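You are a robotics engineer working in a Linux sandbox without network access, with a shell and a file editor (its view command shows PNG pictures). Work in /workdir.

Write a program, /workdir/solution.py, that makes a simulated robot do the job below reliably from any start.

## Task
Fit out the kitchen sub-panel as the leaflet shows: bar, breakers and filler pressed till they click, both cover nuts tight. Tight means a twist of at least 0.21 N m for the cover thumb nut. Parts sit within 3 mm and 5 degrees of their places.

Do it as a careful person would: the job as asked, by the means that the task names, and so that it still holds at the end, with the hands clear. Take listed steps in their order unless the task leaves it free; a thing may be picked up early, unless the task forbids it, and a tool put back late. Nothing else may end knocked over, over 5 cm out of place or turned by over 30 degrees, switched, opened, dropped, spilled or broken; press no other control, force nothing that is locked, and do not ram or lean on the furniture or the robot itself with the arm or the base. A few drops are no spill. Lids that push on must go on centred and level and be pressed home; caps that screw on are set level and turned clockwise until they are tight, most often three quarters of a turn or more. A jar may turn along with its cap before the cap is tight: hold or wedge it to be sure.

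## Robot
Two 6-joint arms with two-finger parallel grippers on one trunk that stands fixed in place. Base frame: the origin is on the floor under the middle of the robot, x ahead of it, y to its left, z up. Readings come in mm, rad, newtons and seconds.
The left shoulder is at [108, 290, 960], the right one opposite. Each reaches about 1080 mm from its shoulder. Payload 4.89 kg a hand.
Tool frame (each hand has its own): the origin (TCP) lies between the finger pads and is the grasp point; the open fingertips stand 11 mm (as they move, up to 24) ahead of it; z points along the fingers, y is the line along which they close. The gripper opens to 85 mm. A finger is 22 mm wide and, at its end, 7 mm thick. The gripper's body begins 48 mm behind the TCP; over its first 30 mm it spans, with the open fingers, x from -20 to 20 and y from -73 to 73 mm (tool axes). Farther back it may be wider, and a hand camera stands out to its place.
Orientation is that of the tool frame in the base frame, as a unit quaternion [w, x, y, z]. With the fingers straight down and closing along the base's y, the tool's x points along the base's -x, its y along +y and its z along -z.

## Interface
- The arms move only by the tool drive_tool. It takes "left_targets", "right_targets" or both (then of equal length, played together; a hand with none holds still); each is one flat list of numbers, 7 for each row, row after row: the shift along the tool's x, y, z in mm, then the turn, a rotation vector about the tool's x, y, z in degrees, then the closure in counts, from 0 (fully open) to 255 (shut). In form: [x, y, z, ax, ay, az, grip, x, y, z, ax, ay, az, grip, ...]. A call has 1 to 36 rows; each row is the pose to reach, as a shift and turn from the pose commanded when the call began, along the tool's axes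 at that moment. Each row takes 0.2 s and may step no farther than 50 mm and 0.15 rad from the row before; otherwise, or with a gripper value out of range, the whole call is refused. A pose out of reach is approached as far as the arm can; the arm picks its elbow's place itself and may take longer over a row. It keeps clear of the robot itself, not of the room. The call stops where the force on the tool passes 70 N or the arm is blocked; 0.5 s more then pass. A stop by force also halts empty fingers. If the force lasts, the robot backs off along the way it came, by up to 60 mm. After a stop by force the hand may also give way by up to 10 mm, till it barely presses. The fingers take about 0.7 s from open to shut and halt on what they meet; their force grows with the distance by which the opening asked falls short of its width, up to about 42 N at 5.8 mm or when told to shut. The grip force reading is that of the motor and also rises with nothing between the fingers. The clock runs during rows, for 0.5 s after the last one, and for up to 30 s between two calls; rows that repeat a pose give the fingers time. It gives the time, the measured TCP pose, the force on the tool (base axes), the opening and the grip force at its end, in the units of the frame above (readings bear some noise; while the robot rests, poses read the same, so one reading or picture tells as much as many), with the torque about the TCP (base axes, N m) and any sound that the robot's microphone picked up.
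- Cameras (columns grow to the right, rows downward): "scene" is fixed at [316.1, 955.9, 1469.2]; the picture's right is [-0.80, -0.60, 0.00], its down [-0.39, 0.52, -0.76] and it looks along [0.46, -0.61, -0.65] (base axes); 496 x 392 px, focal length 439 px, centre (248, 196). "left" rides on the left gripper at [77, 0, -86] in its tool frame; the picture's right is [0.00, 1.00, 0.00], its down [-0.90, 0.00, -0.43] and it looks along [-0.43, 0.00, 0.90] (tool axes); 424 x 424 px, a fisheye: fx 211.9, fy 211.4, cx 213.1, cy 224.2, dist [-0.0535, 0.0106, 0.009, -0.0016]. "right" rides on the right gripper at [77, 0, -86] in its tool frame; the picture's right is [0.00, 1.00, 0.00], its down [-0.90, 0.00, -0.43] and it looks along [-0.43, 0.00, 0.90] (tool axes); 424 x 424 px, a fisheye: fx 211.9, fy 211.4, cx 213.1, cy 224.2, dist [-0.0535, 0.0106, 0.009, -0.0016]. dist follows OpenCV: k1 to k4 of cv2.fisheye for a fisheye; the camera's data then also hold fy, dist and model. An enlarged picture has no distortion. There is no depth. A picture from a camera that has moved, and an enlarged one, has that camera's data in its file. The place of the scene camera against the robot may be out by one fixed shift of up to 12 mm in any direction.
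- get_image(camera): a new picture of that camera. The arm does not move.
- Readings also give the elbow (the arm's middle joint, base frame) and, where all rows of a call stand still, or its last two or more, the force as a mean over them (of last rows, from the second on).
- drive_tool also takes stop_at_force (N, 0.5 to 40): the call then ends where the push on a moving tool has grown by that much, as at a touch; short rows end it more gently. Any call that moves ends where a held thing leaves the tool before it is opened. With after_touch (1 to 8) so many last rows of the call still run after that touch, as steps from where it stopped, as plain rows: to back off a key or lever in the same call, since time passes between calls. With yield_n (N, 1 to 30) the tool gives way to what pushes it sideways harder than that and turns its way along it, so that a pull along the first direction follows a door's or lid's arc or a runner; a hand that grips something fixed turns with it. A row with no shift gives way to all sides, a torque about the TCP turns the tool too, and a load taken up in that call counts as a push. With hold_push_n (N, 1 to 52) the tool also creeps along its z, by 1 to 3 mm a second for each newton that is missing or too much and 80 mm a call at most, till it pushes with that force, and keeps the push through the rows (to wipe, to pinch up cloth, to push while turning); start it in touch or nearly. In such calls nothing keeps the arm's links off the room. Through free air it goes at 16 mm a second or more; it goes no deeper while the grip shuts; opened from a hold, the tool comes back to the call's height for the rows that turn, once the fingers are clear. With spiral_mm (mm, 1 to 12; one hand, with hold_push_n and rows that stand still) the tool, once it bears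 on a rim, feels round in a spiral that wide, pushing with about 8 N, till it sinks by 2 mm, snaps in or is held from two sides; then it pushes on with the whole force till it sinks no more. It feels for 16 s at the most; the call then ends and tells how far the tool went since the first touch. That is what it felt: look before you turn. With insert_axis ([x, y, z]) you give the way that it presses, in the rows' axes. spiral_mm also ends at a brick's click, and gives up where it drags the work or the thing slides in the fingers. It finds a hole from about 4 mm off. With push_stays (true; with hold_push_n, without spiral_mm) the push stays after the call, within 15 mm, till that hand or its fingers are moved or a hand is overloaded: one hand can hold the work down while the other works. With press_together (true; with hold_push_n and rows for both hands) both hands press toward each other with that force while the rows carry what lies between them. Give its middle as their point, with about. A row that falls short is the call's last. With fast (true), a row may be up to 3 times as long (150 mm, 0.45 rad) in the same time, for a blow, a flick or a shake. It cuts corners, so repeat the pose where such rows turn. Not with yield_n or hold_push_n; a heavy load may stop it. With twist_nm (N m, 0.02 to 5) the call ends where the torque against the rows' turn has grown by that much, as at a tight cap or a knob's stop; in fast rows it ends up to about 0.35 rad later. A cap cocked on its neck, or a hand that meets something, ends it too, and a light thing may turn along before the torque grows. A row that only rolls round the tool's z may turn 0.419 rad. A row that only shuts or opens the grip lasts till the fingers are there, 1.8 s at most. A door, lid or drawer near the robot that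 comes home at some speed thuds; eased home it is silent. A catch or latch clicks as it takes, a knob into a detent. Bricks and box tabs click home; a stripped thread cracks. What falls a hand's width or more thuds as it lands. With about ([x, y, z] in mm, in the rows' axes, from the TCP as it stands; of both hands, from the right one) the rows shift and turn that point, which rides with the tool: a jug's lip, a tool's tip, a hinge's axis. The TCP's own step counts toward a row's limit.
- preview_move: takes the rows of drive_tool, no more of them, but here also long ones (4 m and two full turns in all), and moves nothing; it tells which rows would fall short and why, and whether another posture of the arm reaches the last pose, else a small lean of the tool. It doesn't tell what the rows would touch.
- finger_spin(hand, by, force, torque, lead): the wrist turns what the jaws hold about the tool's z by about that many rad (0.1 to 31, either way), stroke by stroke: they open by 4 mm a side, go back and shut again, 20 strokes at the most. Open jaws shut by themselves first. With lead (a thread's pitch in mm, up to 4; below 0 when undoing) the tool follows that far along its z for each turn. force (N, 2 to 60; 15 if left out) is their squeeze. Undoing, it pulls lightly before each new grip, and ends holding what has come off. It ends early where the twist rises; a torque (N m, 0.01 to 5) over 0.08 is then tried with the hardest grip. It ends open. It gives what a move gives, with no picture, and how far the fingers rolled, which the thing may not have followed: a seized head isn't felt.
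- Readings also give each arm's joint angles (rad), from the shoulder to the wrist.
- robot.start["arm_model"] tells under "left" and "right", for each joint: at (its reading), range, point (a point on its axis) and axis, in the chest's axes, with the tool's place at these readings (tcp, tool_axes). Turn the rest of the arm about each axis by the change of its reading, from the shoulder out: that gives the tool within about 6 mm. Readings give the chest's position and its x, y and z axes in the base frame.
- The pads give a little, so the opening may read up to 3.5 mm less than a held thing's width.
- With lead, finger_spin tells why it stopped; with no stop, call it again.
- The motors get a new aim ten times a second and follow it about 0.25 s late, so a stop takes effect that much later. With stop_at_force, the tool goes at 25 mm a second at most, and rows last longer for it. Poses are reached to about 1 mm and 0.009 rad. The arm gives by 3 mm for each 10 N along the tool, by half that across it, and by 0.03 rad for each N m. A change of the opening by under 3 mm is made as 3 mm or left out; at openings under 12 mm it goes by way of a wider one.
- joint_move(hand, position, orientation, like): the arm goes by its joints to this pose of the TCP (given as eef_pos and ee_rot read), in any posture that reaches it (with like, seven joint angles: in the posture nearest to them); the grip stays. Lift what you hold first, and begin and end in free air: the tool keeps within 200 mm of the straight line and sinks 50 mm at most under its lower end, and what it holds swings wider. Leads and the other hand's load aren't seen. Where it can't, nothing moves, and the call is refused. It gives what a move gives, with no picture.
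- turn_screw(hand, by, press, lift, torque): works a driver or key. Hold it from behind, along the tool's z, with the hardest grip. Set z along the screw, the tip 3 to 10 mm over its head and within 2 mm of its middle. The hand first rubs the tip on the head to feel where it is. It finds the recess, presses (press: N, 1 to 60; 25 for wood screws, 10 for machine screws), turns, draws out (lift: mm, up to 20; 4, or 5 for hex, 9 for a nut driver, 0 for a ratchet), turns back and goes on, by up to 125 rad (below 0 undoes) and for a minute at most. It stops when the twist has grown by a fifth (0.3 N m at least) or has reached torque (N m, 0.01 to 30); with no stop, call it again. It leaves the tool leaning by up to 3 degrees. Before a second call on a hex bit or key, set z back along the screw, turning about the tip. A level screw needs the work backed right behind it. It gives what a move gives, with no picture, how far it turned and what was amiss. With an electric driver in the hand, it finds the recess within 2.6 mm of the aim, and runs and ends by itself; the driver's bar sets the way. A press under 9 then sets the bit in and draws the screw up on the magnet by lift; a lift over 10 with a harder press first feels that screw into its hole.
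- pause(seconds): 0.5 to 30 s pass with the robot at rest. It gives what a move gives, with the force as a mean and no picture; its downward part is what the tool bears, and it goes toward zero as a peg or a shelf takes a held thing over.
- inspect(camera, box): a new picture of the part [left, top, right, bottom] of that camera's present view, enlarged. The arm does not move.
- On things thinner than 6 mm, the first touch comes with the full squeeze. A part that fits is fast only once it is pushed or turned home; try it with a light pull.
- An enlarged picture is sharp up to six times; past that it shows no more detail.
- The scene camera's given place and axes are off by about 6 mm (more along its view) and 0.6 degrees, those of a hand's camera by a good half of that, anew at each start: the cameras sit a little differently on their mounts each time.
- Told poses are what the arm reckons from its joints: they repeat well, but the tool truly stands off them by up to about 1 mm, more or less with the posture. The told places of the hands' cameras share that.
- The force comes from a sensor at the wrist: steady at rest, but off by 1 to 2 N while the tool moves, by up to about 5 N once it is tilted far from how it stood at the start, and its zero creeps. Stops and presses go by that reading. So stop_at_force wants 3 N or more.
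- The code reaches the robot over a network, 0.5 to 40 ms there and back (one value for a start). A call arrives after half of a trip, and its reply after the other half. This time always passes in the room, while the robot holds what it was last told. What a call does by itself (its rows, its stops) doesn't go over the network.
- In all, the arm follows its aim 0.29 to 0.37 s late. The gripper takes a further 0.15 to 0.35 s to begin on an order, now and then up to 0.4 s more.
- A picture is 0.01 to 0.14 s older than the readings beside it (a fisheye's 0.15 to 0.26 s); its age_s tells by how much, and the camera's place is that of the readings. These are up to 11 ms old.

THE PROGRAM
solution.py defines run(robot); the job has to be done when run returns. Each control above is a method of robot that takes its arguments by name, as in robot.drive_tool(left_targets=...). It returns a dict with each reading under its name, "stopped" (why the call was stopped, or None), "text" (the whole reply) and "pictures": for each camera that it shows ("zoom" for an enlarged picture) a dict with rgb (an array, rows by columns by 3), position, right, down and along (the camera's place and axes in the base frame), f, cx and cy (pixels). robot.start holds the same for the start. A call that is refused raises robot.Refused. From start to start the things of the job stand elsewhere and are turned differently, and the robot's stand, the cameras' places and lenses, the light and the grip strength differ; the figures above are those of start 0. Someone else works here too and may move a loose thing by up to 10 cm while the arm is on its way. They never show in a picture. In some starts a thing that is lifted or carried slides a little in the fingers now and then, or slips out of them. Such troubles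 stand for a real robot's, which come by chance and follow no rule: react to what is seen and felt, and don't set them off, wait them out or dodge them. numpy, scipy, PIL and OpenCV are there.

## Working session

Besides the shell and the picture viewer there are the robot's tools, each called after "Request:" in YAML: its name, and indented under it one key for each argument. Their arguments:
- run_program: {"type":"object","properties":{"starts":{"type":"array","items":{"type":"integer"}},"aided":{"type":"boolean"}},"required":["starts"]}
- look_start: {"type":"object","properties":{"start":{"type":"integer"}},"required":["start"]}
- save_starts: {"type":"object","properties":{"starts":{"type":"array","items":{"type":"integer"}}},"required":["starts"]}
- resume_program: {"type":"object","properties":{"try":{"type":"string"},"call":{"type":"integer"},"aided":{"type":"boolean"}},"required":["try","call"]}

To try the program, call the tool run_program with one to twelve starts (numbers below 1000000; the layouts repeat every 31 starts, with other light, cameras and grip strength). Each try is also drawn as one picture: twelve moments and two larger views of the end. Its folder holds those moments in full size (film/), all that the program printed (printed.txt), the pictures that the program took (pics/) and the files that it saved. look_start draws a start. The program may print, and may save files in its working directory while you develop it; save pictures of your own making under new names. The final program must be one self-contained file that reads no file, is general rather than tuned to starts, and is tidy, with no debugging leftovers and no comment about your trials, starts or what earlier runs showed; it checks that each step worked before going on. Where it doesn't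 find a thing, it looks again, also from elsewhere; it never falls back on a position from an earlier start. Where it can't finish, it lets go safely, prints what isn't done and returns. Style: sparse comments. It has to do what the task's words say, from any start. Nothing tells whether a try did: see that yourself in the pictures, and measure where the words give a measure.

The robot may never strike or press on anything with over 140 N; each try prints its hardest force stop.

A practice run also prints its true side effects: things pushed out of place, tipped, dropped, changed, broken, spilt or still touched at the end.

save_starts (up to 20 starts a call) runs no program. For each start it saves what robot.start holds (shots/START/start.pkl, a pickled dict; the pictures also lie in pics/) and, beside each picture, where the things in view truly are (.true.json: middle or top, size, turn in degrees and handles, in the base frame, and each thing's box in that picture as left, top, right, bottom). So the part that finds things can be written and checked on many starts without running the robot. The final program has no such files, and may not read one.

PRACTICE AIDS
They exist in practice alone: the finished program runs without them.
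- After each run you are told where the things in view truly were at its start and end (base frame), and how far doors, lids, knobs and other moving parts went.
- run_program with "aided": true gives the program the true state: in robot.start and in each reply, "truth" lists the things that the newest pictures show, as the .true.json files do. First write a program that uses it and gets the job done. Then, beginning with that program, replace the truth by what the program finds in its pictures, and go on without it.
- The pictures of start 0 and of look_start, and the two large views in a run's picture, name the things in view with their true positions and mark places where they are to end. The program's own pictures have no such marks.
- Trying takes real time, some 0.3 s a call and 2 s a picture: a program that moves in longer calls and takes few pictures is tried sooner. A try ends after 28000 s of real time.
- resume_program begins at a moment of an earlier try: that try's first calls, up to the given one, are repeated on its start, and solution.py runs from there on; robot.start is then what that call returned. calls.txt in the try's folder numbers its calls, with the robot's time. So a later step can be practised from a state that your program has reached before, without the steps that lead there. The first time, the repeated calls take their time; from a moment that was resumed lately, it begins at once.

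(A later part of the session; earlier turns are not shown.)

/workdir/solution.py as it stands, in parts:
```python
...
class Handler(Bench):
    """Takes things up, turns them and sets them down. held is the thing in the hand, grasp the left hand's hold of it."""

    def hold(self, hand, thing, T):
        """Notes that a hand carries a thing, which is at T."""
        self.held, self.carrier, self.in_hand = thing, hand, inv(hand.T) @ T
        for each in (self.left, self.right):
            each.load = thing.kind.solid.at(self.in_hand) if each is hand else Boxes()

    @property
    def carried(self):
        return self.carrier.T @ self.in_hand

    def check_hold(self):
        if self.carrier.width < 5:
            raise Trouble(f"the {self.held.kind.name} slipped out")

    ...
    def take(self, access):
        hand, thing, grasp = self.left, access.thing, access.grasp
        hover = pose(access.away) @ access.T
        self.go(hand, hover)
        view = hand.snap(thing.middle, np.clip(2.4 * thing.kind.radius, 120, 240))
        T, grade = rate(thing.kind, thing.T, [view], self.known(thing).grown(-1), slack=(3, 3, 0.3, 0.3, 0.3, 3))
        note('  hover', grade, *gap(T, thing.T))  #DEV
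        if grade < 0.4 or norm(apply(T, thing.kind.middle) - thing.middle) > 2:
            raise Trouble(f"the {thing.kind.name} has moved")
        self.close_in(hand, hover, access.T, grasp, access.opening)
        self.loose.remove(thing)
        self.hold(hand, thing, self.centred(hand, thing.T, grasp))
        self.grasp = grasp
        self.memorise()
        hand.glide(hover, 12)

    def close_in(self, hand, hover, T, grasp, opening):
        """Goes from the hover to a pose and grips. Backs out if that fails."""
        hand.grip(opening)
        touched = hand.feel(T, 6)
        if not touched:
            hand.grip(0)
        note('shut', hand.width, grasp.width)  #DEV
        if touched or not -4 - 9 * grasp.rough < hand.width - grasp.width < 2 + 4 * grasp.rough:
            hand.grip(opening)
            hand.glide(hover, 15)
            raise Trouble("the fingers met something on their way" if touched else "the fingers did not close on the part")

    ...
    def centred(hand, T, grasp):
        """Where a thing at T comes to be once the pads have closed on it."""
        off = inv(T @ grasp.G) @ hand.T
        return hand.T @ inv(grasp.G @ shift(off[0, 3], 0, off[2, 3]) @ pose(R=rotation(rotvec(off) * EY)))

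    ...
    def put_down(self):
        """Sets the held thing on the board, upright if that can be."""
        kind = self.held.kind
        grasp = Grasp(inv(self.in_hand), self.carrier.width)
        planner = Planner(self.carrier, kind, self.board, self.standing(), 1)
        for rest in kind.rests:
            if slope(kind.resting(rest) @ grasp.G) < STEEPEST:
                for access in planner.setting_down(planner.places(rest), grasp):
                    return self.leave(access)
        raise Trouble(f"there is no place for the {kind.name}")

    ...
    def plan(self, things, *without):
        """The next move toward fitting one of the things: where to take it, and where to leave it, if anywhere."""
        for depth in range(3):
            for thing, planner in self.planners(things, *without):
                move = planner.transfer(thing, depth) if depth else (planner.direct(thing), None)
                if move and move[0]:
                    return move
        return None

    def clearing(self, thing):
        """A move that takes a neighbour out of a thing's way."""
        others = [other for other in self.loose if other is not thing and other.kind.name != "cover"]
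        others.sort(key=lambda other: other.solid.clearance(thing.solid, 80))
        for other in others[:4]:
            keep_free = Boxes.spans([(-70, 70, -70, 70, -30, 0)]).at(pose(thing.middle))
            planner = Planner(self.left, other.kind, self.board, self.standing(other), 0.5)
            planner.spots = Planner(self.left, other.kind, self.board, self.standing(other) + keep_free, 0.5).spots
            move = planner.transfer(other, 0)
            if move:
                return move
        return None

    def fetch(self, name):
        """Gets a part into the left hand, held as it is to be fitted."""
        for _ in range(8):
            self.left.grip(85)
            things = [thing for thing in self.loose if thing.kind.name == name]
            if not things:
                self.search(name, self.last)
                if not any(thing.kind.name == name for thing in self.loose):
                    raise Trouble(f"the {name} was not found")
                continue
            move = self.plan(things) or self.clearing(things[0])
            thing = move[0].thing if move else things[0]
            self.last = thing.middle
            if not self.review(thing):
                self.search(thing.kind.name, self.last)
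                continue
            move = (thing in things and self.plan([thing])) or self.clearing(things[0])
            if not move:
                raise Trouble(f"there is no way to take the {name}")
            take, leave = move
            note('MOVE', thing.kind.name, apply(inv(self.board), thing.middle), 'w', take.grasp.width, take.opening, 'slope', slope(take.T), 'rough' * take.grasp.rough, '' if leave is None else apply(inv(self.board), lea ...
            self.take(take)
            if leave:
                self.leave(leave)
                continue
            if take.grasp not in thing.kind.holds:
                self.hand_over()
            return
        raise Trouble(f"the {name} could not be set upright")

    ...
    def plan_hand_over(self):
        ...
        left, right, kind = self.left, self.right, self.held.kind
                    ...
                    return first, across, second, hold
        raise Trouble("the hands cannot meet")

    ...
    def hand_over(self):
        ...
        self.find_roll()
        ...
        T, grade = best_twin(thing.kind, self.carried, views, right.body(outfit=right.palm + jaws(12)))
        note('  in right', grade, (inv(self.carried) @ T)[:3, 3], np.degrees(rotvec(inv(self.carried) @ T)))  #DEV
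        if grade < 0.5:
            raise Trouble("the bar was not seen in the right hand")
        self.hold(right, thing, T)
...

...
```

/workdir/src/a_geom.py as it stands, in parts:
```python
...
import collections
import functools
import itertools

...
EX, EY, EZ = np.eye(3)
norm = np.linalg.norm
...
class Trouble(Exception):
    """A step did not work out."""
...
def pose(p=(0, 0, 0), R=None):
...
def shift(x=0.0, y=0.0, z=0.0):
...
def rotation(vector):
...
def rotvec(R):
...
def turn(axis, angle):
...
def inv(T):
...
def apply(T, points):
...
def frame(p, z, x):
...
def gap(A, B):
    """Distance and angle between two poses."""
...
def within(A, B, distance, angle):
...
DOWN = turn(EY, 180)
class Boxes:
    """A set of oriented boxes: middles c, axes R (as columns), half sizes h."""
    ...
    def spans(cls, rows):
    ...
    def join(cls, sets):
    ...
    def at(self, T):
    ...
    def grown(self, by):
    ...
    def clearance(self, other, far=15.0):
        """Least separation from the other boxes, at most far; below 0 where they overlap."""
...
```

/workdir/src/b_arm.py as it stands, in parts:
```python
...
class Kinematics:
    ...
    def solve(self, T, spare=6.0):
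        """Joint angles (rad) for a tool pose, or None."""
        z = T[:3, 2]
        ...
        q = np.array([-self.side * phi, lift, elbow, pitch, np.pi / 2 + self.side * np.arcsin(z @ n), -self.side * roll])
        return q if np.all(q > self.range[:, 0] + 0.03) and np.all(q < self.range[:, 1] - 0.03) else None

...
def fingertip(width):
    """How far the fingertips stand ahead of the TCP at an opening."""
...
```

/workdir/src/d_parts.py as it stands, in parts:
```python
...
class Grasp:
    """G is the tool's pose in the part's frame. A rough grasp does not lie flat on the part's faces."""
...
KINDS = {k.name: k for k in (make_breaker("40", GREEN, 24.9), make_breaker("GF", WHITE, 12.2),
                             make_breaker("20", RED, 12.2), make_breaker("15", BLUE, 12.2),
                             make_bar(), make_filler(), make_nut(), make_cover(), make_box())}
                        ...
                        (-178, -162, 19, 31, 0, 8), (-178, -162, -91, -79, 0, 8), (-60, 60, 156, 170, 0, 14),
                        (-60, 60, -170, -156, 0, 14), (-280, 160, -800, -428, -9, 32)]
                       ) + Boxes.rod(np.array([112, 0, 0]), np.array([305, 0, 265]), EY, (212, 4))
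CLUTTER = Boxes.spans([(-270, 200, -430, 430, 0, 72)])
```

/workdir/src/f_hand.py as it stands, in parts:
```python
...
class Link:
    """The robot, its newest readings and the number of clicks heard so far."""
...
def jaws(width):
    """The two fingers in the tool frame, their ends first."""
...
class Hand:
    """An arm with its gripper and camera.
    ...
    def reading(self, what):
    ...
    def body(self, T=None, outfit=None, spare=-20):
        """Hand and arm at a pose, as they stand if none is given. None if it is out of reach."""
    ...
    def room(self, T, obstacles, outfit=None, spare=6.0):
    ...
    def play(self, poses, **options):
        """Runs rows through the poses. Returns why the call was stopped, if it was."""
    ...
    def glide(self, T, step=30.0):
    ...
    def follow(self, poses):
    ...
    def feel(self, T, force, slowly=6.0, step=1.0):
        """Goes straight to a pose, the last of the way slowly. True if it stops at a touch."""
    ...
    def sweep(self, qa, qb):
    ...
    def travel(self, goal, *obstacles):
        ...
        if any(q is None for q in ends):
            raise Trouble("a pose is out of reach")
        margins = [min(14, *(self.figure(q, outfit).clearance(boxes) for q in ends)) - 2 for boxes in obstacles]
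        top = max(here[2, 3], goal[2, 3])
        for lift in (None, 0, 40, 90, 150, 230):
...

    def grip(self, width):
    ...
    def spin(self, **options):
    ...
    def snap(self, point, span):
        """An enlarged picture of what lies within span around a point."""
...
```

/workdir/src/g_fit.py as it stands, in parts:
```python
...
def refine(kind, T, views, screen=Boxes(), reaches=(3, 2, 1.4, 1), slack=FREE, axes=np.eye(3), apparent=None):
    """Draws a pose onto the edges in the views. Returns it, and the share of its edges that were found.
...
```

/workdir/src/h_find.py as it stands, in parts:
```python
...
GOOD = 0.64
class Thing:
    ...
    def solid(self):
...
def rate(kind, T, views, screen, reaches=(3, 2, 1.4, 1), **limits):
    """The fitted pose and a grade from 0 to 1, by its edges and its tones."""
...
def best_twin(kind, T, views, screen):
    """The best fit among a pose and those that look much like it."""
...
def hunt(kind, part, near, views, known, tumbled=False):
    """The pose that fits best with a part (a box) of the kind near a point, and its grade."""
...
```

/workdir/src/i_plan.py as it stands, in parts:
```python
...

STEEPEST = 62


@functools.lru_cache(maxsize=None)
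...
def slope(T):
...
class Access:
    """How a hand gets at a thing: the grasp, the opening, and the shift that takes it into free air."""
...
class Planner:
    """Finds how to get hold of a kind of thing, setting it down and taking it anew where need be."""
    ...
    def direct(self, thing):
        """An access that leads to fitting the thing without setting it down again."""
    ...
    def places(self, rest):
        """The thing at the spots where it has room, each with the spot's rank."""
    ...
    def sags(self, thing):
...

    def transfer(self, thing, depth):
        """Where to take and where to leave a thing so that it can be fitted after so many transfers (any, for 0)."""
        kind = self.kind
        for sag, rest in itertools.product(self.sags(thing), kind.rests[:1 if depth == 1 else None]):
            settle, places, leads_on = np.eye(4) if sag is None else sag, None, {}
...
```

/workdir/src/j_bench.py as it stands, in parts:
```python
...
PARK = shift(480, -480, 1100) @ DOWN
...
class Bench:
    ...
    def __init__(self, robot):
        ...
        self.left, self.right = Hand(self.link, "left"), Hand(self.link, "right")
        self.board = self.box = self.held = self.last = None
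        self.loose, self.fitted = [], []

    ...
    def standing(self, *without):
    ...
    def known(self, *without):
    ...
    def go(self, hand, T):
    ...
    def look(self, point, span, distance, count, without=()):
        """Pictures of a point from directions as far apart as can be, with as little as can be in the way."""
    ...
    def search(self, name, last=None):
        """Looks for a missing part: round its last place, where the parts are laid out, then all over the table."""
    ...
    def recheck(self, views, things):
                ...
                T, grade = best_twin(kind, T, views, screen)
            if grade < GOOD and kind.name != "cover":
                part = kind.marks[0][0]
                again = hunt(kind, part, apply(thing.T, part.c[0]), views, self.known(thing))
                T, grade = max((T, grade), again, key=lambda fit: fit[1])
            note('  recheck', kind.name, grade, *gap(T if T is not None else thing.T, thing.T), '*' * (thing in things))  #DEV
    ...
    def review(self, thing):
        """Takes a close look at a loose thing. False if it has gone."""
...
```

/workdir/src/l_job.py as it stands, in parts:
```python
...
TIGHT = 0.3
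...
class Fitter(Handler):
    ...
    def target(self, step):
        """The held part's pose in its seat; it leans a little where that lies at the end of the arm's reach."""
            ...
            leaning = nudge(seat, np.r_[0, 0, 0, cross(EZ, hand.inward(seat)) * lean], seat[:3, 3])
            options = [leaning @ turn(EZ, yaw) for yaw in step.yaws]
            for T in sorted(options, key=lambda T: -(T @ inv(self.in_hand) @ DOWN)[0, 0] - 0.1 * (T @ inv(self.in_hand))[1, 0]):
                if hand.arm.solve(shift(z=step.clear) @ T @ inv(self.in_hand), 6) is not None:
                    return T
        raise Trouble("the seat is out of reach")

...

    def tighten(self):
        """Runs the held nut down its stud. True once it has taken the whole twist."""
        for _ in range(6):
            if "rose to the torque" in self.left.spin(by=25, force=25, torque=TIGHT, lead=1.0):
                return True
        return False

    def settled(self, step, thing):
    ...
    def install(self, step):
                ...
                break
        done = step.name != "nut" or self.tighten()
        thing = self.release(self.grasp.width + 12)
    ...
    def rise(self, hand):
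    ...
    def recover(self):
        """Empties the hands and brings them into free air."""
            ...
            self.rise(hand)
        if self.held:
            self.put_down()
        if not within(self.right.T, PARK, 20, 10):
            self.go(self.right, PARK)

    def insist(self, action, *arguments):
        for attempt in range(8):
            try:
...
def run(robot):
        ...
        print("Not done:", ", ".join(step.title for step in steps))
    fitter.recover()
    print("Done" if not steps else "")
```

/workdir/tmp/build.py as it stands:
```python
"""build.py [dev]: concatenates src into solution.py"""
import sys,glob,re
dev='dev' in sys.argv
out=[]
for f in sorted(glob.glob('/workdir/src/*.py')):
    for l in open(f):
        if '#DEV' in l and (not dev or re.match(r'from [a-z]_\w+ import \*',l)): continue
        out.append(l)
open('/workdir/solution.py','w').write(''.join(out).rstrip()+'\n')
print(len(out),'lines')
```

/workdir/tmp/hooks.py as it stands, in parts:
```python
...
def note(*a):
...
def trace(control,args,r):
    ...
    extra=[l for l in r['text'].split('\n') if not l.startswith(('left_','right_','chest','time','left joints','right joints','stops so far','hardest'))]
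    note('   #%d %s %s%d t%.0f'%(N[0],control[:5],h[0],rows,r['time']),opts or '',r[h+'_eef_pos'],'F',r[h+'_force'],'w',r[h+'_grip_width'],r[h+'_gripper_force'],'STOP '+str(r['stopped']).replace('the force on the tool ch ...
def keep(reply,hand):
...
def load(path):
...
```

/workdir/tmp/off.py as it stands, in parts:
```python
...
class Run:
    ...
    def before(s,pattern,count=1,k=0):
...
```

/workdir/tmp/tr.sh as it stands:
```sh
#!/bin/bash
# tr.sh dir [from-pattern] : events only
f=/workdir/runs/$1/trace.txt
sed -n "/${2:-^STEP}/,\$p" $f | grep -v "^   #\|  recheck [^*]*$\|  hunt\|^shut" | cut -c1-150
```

View /workdir/tmp/m.png

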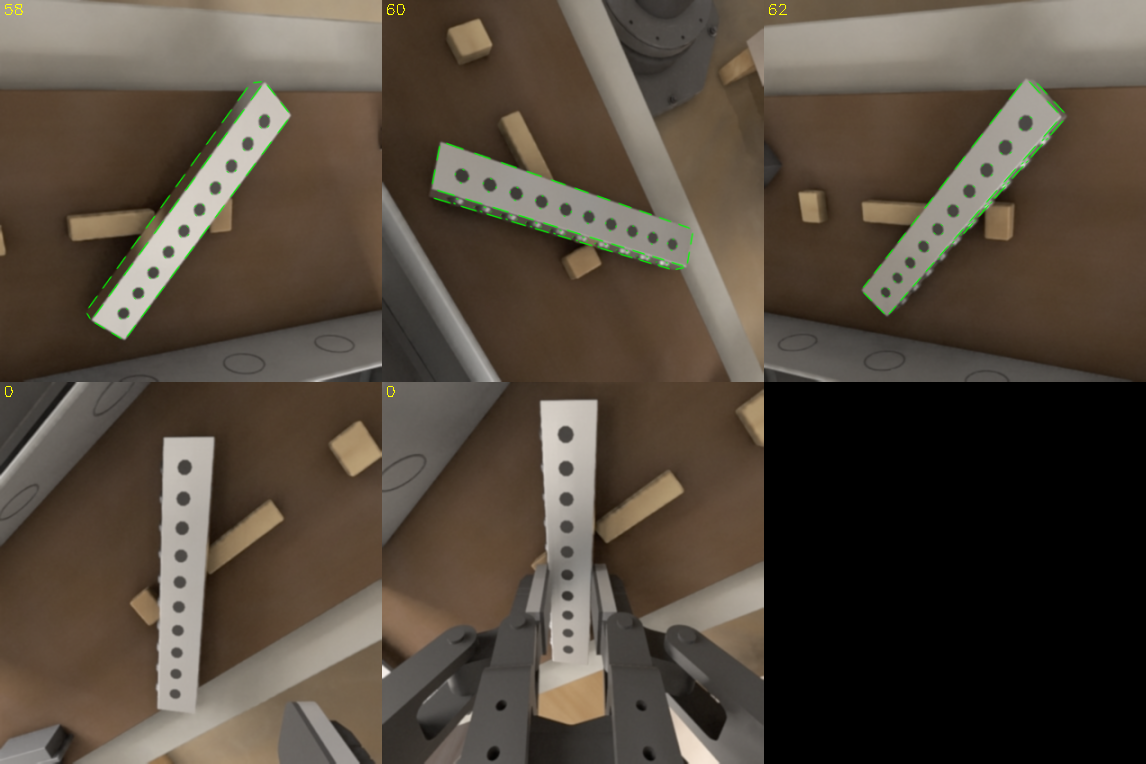

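```bash
cd /workdir; grep -n -B2 -A2 "finge" runs/020_start22/trace.txt | cut -c1-420 | head -30; grep -h "heard" runs/020_start*/trace.txt | sed 's/.*heard/heard/' | sort | uniq -c; grep -h "stop_at_force': [24][05]}" runs/020_start*/trace.txt | awk '{print $6}' | sort | uniq -c; grep -h "^landed" runs/020_start*/trace.txt | grep -v "for \[-0. -0. -0.\]"
```

```text
512-   #454 drive l24 t1064 {'stop_at_force': 5} [891.1, 477.7, 850.7] F [-0.9, 0.3, 1.1] w 27.70 44.60 STOP stopped in row 15 (left hand): force got 
513-landed [ 0.01 -0.18  5.5 ] [-0.12 -0.23  0.06] for [-0. -0. -0.]
514:   #455 finge l0 t1131 {'hand': 'left', 'by': 25, 'force': 25, 'torque': 0.3, 'lead': 1.0} [891.1, 478.0, 848.5] F [1.1, 0.1, 1.0] w 41.30 0.20  ['fingers rolled: 18.151', 'strokes: 7']
515:   #456 finge l0 t1194 {'hand': 'left', 'by': 25, 'force': 25, 'torque': 0.3, 'lead': 1.0} [891.3, 477.9, 847.2] F [1.4, 0.9, 0.6] w 41.00 0.10  ['fingers rolled: 15.708', 'strokes: 6']
516:   #457 finge l0 t1231 {'hand': 'left', 'by': 25, 'force': 25, 'torque': 0.3, 'lead': 1.0} [890.4, 477.9, 847.5] F [1.0, 0.4, 1.0] w 41.00 0.00 STOP the twist at the wrist rose to the torque asked for ['fingers rolled: 4.119', 'strokes: 4', 'stopped: the twist at the wrist rose to the torque asked for']
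517-   #458 drive l1 t1232  [890.4, 477.9, 847.5] F [1.0, -0.1, 0.8] w 37.80 0.10  
518-   #459 drive l5 t1234  [890.4, 477.8, 861.2] F [0.6, 0.9, 0.7] w 37.80 0.00  
--
563-   #501 drive l24 t1325 {'stop_at_force': 5} [891.2, 213.8, 851.0] F [0.7, 0.3, 1.3] w 28.10 44.30 STOP stopped in row 15 (left hand): force got 
564-landed [ 0.06 -0.03  5.5 ] [-0.05 -0.09 -0.17] for [-0. -0. -0.]
565:   #502 finge l0 t1391 {'hand': 'left', 'by': 25, 'force': 25, 'torque': 0.3, 'lead': 1.0} [890.9, 213.9, 848.8] F [1.0, 0.5, 0.9] w 41.70 0.00  ['fingers rolled: 18.5', 'strokes: 7']
566:   #503 finge l0 t1457 {'hand': 'left', 'by': 25, 'force': 25, 'torque': 0.3, 'lead': 1.0} [891.7, 212.7, 848.3] F [1.2, 1.0, 0.7] w 41.70 0.10  ['fingers rolled: 15.708', 'strokes: 6']
567:   #504 finge l0 t1493 {'hand': 'left', 'by': 25, 'force': 25, 'torque': 0.3, 'lead': 1.0} [890.6, 213.9, 847.9] F [0.4, 0.5, 0.9] w 41.30 0.20 STOP the twist at the wrist rose to the torque asked for ['fingers rolled: 3.56', 'strokes: 4', 'stopped: the twist at the wrist rose to the torque asked for']
568-   #505 drive l1 t1494  [890.6, 213.9, 847.9] F [0.3, 0.5, 0.8] w 38.20 0.10  
569-   #506 drive l5 t1496  [890.8, 213.9, 861.8] F [0.9, 0.7, 0.4] w 38.20 0.10  
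     28 heard: snap']
     28 25}
      8 40}
```

```bash
cd /workdir; python3 - <<'E'
def sub(p,a,b,n=1):
    s=open(p).read(); assert s.count(a)>=1,(p,a); open(p,'w').write(s.replace(a,b,n))
sub('src/d_parts.py','''(-60, 60, -170, -156, 0, 14), (-280, 160, -800, -428, -9, 32)]''','''(-60, 60, -170, -156, 0, 14), (81, 95, 216, 370, 0, 12), (-189, -174, 216, 370, 0, 12),
                        (-280, 160, -800, -428, -9, 32)]''')
sub('src/j_bench.py','''            if grade < GOOD and kind.name != "cover":''','''            if grade < (0.85 if thing in things else GOOD) and kind.name != "cover":''')
sub('src/j_bench.py','''                T, grade = max((T, grade), again, key=lambda fit: fit[1])''','''                T, grade = again if again[1] > grade + 0.03 else (T, grade)''')
sub('src/i_plan.py','''STEEPEST = 62
''','''STEEPEST = 62
LEANS = [turn(axis, sign * angle) for angle in (20, 35, 50, 70, 90) for axis in (EY, EX) for sign in (1, -1)]
''')
sub('src/i_plan.py','''    def transfer(self, thing, depth):
        """Where to take and where to leave a thing so that it can be fitted after so many transfers (any, for 0)."""
        kind = self.kind
        for sag, rest in itertools.product(self.sags(thing), kind.rests[:1 if depth == 1 else None]):''','''    def transfer(self, thing, depth, rests=None):
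        """Where to take and where to leave a thing so that it can be fitted after so many transfers (any, for 0)."""
        kind = self.kind
        for sag, rest in itertools.product(self.sags(thing), rests or kind.rests[:1 if depth == 1 else None]):''')
E
cat > src/k_handle.py <<'E'
from j_bench import *  #DEV
# ---------------------------------------------------------------- handling parts

SLIDING, SWIVELLING = (6, 0.1, 6, 0.01, 0.01, 0.01), (6, 0.1, 6, 0.01, 8, 0.01)


class Handler(Bench):
    """Takes things up, turns them and sets them down.

    held is the thing that the carrier has, at in_hand in its tool frame; seen is where the left camera last saw it there.
    """

    def hold(self, hand, thing, T):
        """Notes that a hand carries a thing, which is at T."""
        self.held, self.carrier, self.in_hand = thing, hand, inv(hand.T) @ T
        for each in (self.left, self.right):
            each.load = thing.kind.solid.at(self.in_hand) if each is hand else Boxes()

    @property
    def carried(self):
        return self.carrier.T @ self.in_hand

    def check_hold(self):
        if self.carrier.width < 5:
            raise Trouble(f"the {self.held.kind.name} slipped out")

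    def release(self, opening):
        thing, hand = self.held, self.carrier
        thing.T = self.carried
        hand.load, self.held, self.seen = Boxes(), None, None
        hand.grip(opening)
        return thing

    def take(self, access):
        hand, thing, grasp = self.left, access.thing, access.grasp
        hover = pose(access.away) @ access.T
        self.go(hand, hover)
        view = hand.snap(thing.middle, np.clip(2.4 * thing.kind.radius, 120, 240))
        T, grade = rate(thing.kind, thing.T, [view], self.known(thing).grown(-1), slack=(3, 3, 0.3, 0.3, 0.3, 3))
        note('  hover', grade, *gap(T, thing.T))  #DEV
        if grade < 0.4 or norm(apply(T, thing.kind.middle) - thing.middle) > 2.5:
            raise Trouble(f"the {thing.kind.name} has moved")
        self.close_in(hand, hover, access.T, grasp, access.opening)
        self.loose.remove(thing)
        self.hold(hand, thing, self.centred(hand, thing.T, grasp))
        self.grasp, self.seen = grasp, None
        if not grasp.rough:
            self.memorise()
        hand.glide(hover, 12)

    def close_in(self, hand, hover, T, grasp, opening):
        """Goes from the hover to a pose and grips. Backs out if that fails."""
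        hand.grip(opening)
        touched = hand.feel(T, 6)
        if not touched:
            hand.grip(0)
        note('shut', hand.width, grasp.width)  #DEV
        if touched or not -4 - 9 * grasp.rough < hand.width - grasp.width < 2 + 4 * grasp.rough:
            hand.grip(opening)
            hand.glide(hover, 15)
            raise Trouble("the fingers met something on their way" if touched else "the fingers did not close on the part")

    @staticmethod
    def centred(hand, T, grasp):
        """Where a thing at T comes to be once the pads have closed on it."""
        off = inv(T @ grasp.G) @ hand.T
        return hand.T @ inv(grasp.G @ shift(off[0, 3], 0, off[2, 3]) @ pose(R=rotation(rotvec(off) * EY)))

    # -- watching what the left hand holds

    def glance(self):
        """Takes a picture of the held thing. Returns a function that fits its place in the hand to that."""
        kind = self.held.kind
        view = self.left.snap(apply(self.carried, kind.middle), np.clip(2.2 * kind.radius, 70, 170))

        def fit(start, slack, **options):
            T, share = refine(kind, view.tool @ start, [view], slack=slack, axes=view.tool[:3, :3], **options)
            return inv(view.tool) @ T, share

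        return fit

    def memorise(self):
        seen, share = self.glance()(self.in_hand, SLIDING, reaches=(2, 1.4, 1, 1))
        note('  sight', self.held.kind.name, share, (seen - self.in_hand)[:3, 3])  #DEV
        good = share > 0.5 and within(seen, self.in_hand, 3, 1)
        self.seen = seen if good else self.in_hand
        self.in_hand = shift(x=0.6 * (self.seen - self.in_hand)[0, 3]) @ self.in_hand

    def watch(self):
        """Makes sure of the load, and allows for a slide between the pads where the picture clearly shows one."""
        self.check_hold()
        if self.seen is None:
            return
        fit = self.glance()
        now, share = fit(self.seen, SLIDING, reaches=())
        note('  watch', share)  #DEV
        for slack, angles in ((SLIDING, (0,)), (SWIVELLING, (0, -8, 8, -16, 16, -26, 26))):
            if share < 0.8:
                fits = [fit(shift(x, 0, z) @ turn(EY, angle) @ self.seen, slack)
                        for x, z, angle in itertools.product((0, -4, 4), (0, 4, 8, -4), angles)]
                other, merit = max(((T, s - 0.004 * sum(gap(T, self.seen))) for T, s in fits), key=lambda pair: pair[1])
                if merit > max(share + 0.12, 0.5):
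                    now, share = other, merit
        if not within(now, self.seen, 0.5, 0.5):  #DEV
            note('SLIDE', self.held.kind.name, share, (now - self.seen)[:3, 3], gap(now, self.seen)[1], 'down', -self.left.T[2, :3])  #DEV
        self.hold(self.left, self.held, self.left.T @ now @ inv(self.seen) @ self.in_hand)
        self.seen = now

    # -- setting down

    def leave(self, access):
        hand, T = self.carrier, access.T
        self.go(hand, pose(access.away) @ T)
        self.watch()
        corrected = access.thing.T @ inv(self.in_hand)
        if hand.room(corrected, self.known(), jaws(int(hand.width)) + hand.palm, 0) > 0:
            T = corrected
        hover = pose(access.away) @ T
        if not within(hover, hand.aimed, 2, 2):
            hand.glide(hover)
        if not hand.feel(shift(z=1) @ T, 4):
            hand.feel(shift(z=-4) @ T, 3)
        self.check_hold()
        thing = self.release(access.opening)
        thing.T = access.thing.T
        self.loose.append(thing)
        hand.glide(hover, 12)

    def put_down(self):
        """Sets the held thing on the board, upright if that can be."""
        hand, kind = self.carrier, self.held.kind
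        grasp, opening = Grasp(inv(self.in_hand), hand.width), int(min(hand.width + 14, 85))
        planner, outfit = Planner(hand, kind, self.board, self.standing(), 1), jaws(opening) + hand.palm
        for rest in kind.rests + LEANS:
            for _, place in planner.places(rest):
                access = Access(place, grasp, opening, 90 * EZ)
                if all(hand.room(shift(z=z) @ access.T, planner.obstacles, outfit) > 0.5 for z in (0, 30, 60, 90)):
                    return self.leave(access)
        raise Trouble(f"there is no place for the {kind.name}")

    # -- getting hold of a part

    def planner(self, thing, margin, *more):
        return Planner(self.left, thing.kind, self.board, Boxes.join([self.standing(thing), *more]), margin)

    def plan(self, things):
        """The next move toward fitting one of the things: where to take it, and where to leave it, if anywhere."""
        for depth, margin, thing in itertools.product(range(3), (3, 0.5), things):
            planner = self.planner(thing, margin)
            move = planner.transfer(thing, depth) if depth else (planner.direct(thing), None)
            if move and move[0]:
                return move
        for thing in things:
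            move = self.planner(thing, 0.5).transfer(thing, 0, LEANS + thing.kind.rests) or self.clearing(thing)
            if move:
                return move
        return None

    def clearing(self, thing):
        """A move that takes a neighbour out of a thing's way."""
        others = [(other.solid.clearance(thing.solid, 60), n) for n, other in enumerate(self.loose)
                  if other is not thing and other.kind.name != "cover"]
        for other in (self.loose[n] for distance, n in sorted(others) if distance < 60):
            planner = self.planner(other, 0.5)
            planner.spots = self.planner(other, 0.5, Boxes.spans([(-90, 90, -90, 90, -30, 0)]).at(pose(thing.middle))).spots
            move = planner.transfer(other, 0)
            if move:
                return move
        return None

    def fetch(self, name):
        """Gets a part into the left hand, held as it is to be fitted."""
        for _ in range(8):
            if self.left.width < 80:
                self.left.grip(85)
            if all(thing.kind.name != name for thing in self.loose):
                self.search(name, self.last)
            things = [thing for thing in self.loose if thing.kind.name == name]
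            if not things:
                raise Trouble(f"the {name} was not found")
            move = self.plan(things)
            thing = move[0].thing if move else things[0]
            self.last = thing.middle
            if not self.review(thing):
                self.search(thing.kind.name, self.last)
                continue
            move = self.plan([thing] if thing in things else [other for other in things if other in self.loose])
            if not move:
                raise Trouble(f"there is no way to take the {name}")
            take, leave = move
            note('MOVE', take.thing.kind.name, apply(inv(self.board), take.thing.middle), 'tilt', take.thing.tilt, 'w', take.grasp.width, take.opening, 'slope', slope(take.T), 'rough' * take.grasp.rough, *([] if leave is None else [apply(inv(self.board), leave.thing.middle), leave.thing.tilt]))  #DEV
            self.take(take)
            if leave:
                self.leave(leave)
                continue
            if take.grasp not in thing.kind.holds:
                self.hand_over()
                self.take_back()
            return
        raise Trouble(f"the {name} could not be set upright")

    # -- turning the bar over between the hands

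    def meeting(self, taker, roll, grasps):
        """A pose of the bar between the hands, rolled from screws up, and the grasp for the hand that takes it there."""
        giver, obstacles = self.carrier, self.known() + CLUTTER.at(self.board)
        for height, pitch, (x, y), swing, end, grasp in itertools.product(
                (140, 180, 240), (30, 15, 45), ((-120, -220), (-130, -130)), (0, -20, 20), (0, 180), grasps):
            point = apply(self.board, (x, y, height))
            back = self.right.arm.base - point
            T = (pose(point) @ turn(EZ, np.degrees(np.arctan2(-back[0], back[1])) + swing) @ turn(EX, pitch)
                 @ turn(EZ, end) @ turn(EY, -roll) @ shift(z=-10))
            pairs = ((giver.body(T @ inv(self.in_hand) @ shift(z=-a), giver.palm + jaws(36), 20),
                      taker.body(T @ grasp.G @ shift(z=-b), taker.palm + jaws(32), 20)) for a, b in ((0, 0), (0, 60), (60, 0)))
            if all(a and b and a.clearance(b) > 5 and (a + b + self.held.kind.solid.at(T)).clearance(obstacles) > 12
                   for a, b in pairs):
                return T, grasp
        raise Trouble("the hands cannot meet")

    def find_roll(self):
        """Corrects how a roughly gripped bar lies in the left hand."""
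        fit = self.glance()
        T, share = max((fit(self.in_hand @ shift(z=10) @ turn(EY, roll) @ shift(z=-10), (4, 2, 3, 10, 8, 0.5))
                        for roll in range(-45, 61, 15)), key=lambda pair: pair[1])
        note('  roll', share, (inv(self.in_hand) @ T)[:3, 3], np.degrees(rotvec(inv(self.in_hand) @ T)))  #DEV
        if share > 0.5:
            self.hold(self.left, self.held, self.left.T @ T)

    def hand_over(self):
        """Passes the bar to the right hand, which takes it by one end."""
        if self.grasp.rough:
            self.find_roll()
        grasps = [Grasp(shift(z=10) @ turn(EZ, end) @ frame((0, 43 + fingertip(12), 0), -EY, EZ) @ turn(EZ, flip), 12)
                  for end, flip in itertools.product((0, 180), repeat=2)]
        T, grasp = self.meeting(self.right, np.degrees(np.arctan2(-self.in_hand[2, 0], -self.in_hand[2, 2])), grasps)
        self.go(self.left, T @ inv(self.in_hand))
        self.watch()
        if self.grasp.rough:
            self.find_roll()
        self.pass_to(self.right, grasp, 34)
        self.left.grip(85)

    def take_back(self):
        """Has the right hand turn the bar screws up, and takes it over with the left."""
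        right, thing = self.right, self.held
        for _ in range(3):
            S, grasp = self.meeting(self.left, 0, thing.kind.holds[:2])
            self.go(right, S @ inv(self.in_hand))
            views = self.look(apply(self.carried, thing.kind.middle), 170, 200, 3)
            self.check_hold()
            T, grade = best_twin(thing.kind, self.carried, views, right.body(outfit=right.palm + jaws(12)))
            if grade < 0.75:
                T, grade = max((T, grade), hunt(thing.kind, thing.kind.solid, apply(S, thing.kind.middle), views,
                                                right.body(outfit=right.palm + jaws(12)), True), key=lambda fit: fit[1])
            note('  in right', grade, (inv(self.carried) @ T)[:3, 3], np.degrees(rotvec(inv(self.carried) @ T)))  #DEV
            if grade > 0.5:
                self.hold(right, thing, T)
                if within(T, S, 15, 12):
                    self.pass_to(self.left, grasp, 28)
                    self.grasp = grasp
                    self.memorise()
                    return self.go(right, PARK)
        raise Trouble("the bar was not seen in the right hand")

    def pass_to(self, hand, grasp, opening):
        T, giver = self.carried, self.carrier
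        hover = T @ grasp.G @ shift(z=-60)
        self.go(hand, hover)
        self.check_hold()
        self.close_in(hand, hover, T @ grasp.G, grasp, opening)
        self.hold(hand, self.release(36), self.centred(hand, T, grasp))
        giver.glide(giver.aimed @ shift(z=-60), 15)


E
python3 - <<'E'
def sub(p,a,b,n=1):
    s=open(p).read(); assert s.count(a)>=1,(p,a); open(p,'w').write(s.replace(a,b,n))
p='/workdir/src/l_job.py'
sub(p,'''    def tighten(self):
        """Runs the held nut down its stud. True once it has taken the whole twist."""
        for _ in range(6):
            if "rose to the torque" in self.left.spin(by=25, force=25, torque=TIGHT, lead=1.0):
                return True
        return False
''','''    def tighten(self, step):
        """Runs the held nut down its stud. True once it holds against the whole twist."""
        hand = self.left
        for lead in (2.5, 0.5, 0, 0, 0, 0, 0):
            text = hand.spin(by=25, force=25, torque=TIGHT, lead=1.0)
            self.in_hand = inv(self.grasp.G)
            if "rose to the torque" in text and self.holds_twist():
                return True
            self.go_round(shift(z=lead) @ self.target(step) @ self.grasp.G)
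        return False

    def go_round(self, T):
        self.left.grip(42)
        self.left.follow([T for T, _ in self.left.sweep(self.left.arm.solve(self.left.aimed, -20), self.left.arm.solve(T, -20))])

    def holds_twist(self):
        hand = self.left
        hand.grip(0)
        start = hand.aimed
        stopped = hand.play([start @ turn(EZ, angle) for angle in np.arange(0.5, 18.1, 0.5)], twist_nm=TIGHT - 0.04)
        note('twist', stopped, gap(start, hand.T), hand.reading("ft_torque"))  #DEV
        return bool(stopped) and hand.width > 20
''')
sub(p,'self.tighten()','self.tighten(step)')
sub(p,'''        if self.held:
            self.put_down()
''','''        if self.held and self.carrier is self.right:
            self.take_back()
        if self.held:
            self.put_down()
''')
sub(p,'''    fitter.recover()
    print("Done" if not steps else "")
''','''    fitter.stand_clear()
''')
sub(p,'''    def insist(self, action, *arguments):
        for attempt in range(8):''','''    def stand_clear(self):
        """Ends with empty hands, away from the work."""
        with contextlib.suppress(Trouble):
            self.recover()
        with contextlib.suppress(Trouble):
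            if self.held:
                self.carrier.feel(shift(z=-250) @ self.carrier.aimed, 4)
                self.release(85)
                self.rise(self.carrier)

    def insist(self, action, *arguments):
        for attempt in range(6):''')
sub('/workdir/src/a_geom.py','import functools\n','import contextlib\nimport functools\n')
sub('/workdir/src/j_bench.py','self.held = self.last = None','self.held = self.seen = self.last = None')
sub('/workdir/tmp/hooks.py',"""'F',r[h+'_force'],""","""'F',r[h+'_force'],*(['T',r[h+'_ft_torque']] if 'twist_nm' in args or control[0]=='f' else []),""")
E
cd /workdir; python3 tmp/build.py dev; cat > tmp/t1.py <<'E'
from off import *
import time
r=Run('020_start2')
class R: start=pickle.load(open('/workdir/shots/2/start.pkl','rb'))
b=Fitter(R); b.board=r.box; b.box=Thing(KINDS['box'],r.box); b.fitted=[Thing(KINDS['cover'],r.box@shift(z=58))]
V=[r.view(n) for n in (392,394,396)]; K=KINDS['filler']
T,g=hunt(K,K.marks[0][0],np.array([717,356,773.]),V,b.known(),True); th=Thing(K,T); b.loose=[th]; print(g,th.tilt,(inv(r.box)@T).round(2))
t=time.time(); m=b.plan([th]); print(time.time()-t,m and (m[0].grasp.width,slope(m[0].T),m[1].thing.tilt,slope(m[1].T)))
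E
cd tmp; python3 t1.py
```

```text
1887 lines
0.6698522336302262 137.28521614599836 [[ 6.8000e-01  3.8000e-01  6.2000e-01 -1.3224e+02]
 [ 2.7000e-01 -9.2000e-01  2.7000e-01  8.2200e+00]
 [ 6.8000e-01 -2.0000e-02 -7.3000e-01  2.7860e+01]
 [ 0.0000e+00  0.0000e+00  0.0000e+00  1.0000e+00]]
4.604471445083618 (np.float64(24.0), np.float64(2.575555169888376), np.float64(90.0), np.float64(44.999999999999986))
```

```bash
cd /workdir; python3 - <<'E'
def sub(p,a,b,n=1):
    s=open(p).read(); assert s.count(a)>=1,(p,a); open(p,'w').write(s.replace(a,b,n))
p='/workdir/src/l_job.py'
s=open(p).read(); a=s.index('    def go_round'); b=s.index('    def holds_twist'); open(p,'w').write(s[:a]+s[b:])
sub(p,'''            self.go_round(shift(z=lead) @ self.target(step) @ self.grasp.G)
''','''            hand.grip(42)
            hand.glide(shift(z=lead) @ self.target(step) @ self.grasp.G)
''')
sub(p,'''key=lambda T: -(T @ inv(self.in_hand) @ DOWN)[0, 0] - 0.1 * (T @ inv(self.in_hand))[1, 0]):''','''key=lambda T: gap(T, self.carried)[1]):''')
sub('/workdir/src/f_hand.py','''            raise Trouble("a pose is out of reach")
''','''            raise Trouble("a pose is out of reach")
        ends[0][5] += 2 * np.pi * np.round((self.reading("joint angles")[6] - ends[0][5]) / (2 * np.pi))
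''')
sub('/workdir/tmp/hooks.py',"""*(['T',r[h+'_ft_torque']] if""","""*(['T',r[h+'_ft_torque'],r[h+'_joint angles'][6]] if""")
E
python3 - <<'E'
import pickle,sys
sys.path.insert(0,'/workdir/src')
from l_job import *
st=pickle.load(open('/workdir/shots/2/start.pkl','rb')); print([k for k in st])
class R: start=st
for n in('left','right'):
    h=Hand(Link(R),n); print(h.arm.solve(h.T).round(2),h.reading('joint angles'),h.arm.range.round(2).tolist())
E
python3 tmp/build.py dev
```

```text
['stopped', 'text', 'time', 'left_eef_pos', 'left_ee_rot', 'left_force', 'left_ft_torque', 'left_grip_width', 'left_gripper_force', 'left_joint angles', 'left_elbow', 'right_eef_pos', 'right_ee_rot', 'right_force', 'right_ft_torque', 'right_grip_width', 'right_gripper_force', 'right_joint angles', 'right_elbow', 'chest position', 'chest axes', 'pictures', 'arm_model']
[-0.3   0.06  1.68  1.74  1.57 -0.3 ] [-0.3, 0.063, 0.0, 1.677, 1.738, 1.571, -0.3] [[-2.97, 2.97], [-1.66, 1.95], [0.03, 2.86], [-1.15, 4.76], [-2.97, 2.97], [-3.05, 3.05]]
[0.5  0.12 1.55 1.67 1.57 0.5 ] [0.497, 0.122, 0.0, 1.548, 1.67, 1.571, 0.497] [[-2.97, 2.97], [-1.66, 1.95], [0.03, 2.86], [-1.15, 4.76], [-2.97, 2.97], [-3.05, 3.05]]
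1885 lines
```

```bash
cd /workdir; python3 - <<'E'
def sub(p,a,b,n=1):
    s=open(p).read(); assert s.count(a)>=1,(p,a); open(p,'w').write(s.replace(a,b,n))
p='/workdir/src/l_job.py'
sub('/workdir/src/f_hand.py','''        ends[0][5] += 2 * np.pi * np.round((self.reading("joint angles")[6] - ends[0][5]) / (2 * np.pi))
''','')
sub('/workdir/src/b_arm.py','''        return q if np.all(q > self.range[:, 0] + 0.03) and np.all(q < self.range[:, 1] - 0.03) else None''','''        return q if spare < 0 or np.all((q > self.range[:, 0] + 0.04) & (q < self.range[:, 1] - 0.04)) else None''')
sub('/workdir/src/b_arm.py','''        """Joint angles (rad) for a tool pose, or None."""''','''        """Joint angles (rad) for a tool pose with some reach to spare, or None. Below 0, joint limits are ignored."""''')
s=open(p).read(); a=s.index('            options = [leaning'); b=s.index('        raise Trouble("the seat is out')
s=s[:a]+'''            options = [(abs(q[5]), yaw) for yaw in step.yaws
                       for q in [hand.arm.solve(shift(z=step.clear) @ leaning @ turn(EZ, yaw) @ inv(self.in_hand))]
                       if q is not None]
            if options:
                return leaning @ turn(EZ, min(options)[1])
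'''+s[b:]
open(p,'w').write(s)
sub(p,'''            text = hand.spin(by=25, force=25, torque=TIGHT, lead=1.0)
            self.in_hand = inv(self.grasp.G)
            if "rose to the torque" in text and self.holds_twist():
                return True
            hand.grip(42)
            hand.glide(shift(z=lead) @ self.target(step) @ self.grasp.G)
''','''            text = hand.spin(by=25, force=25, torque=TIGHT, lead=1.0)
            self.in_hand = inv(self.grasp.G)
            hand.glide(shift(z=lead) @ self.target(step) @ self.grasp.G)
            if "rose to the torque" in text and self.holds_twist():
                return True
''')
sub(p,'''        return bool(stopped) and hand.width > 20
''','''        firm = bool(stopped) and hand.width > 20
        hand.grip(42)
        return firm
''')
E
python3 tmp/build.py dev
```

```text
1886 lines
```

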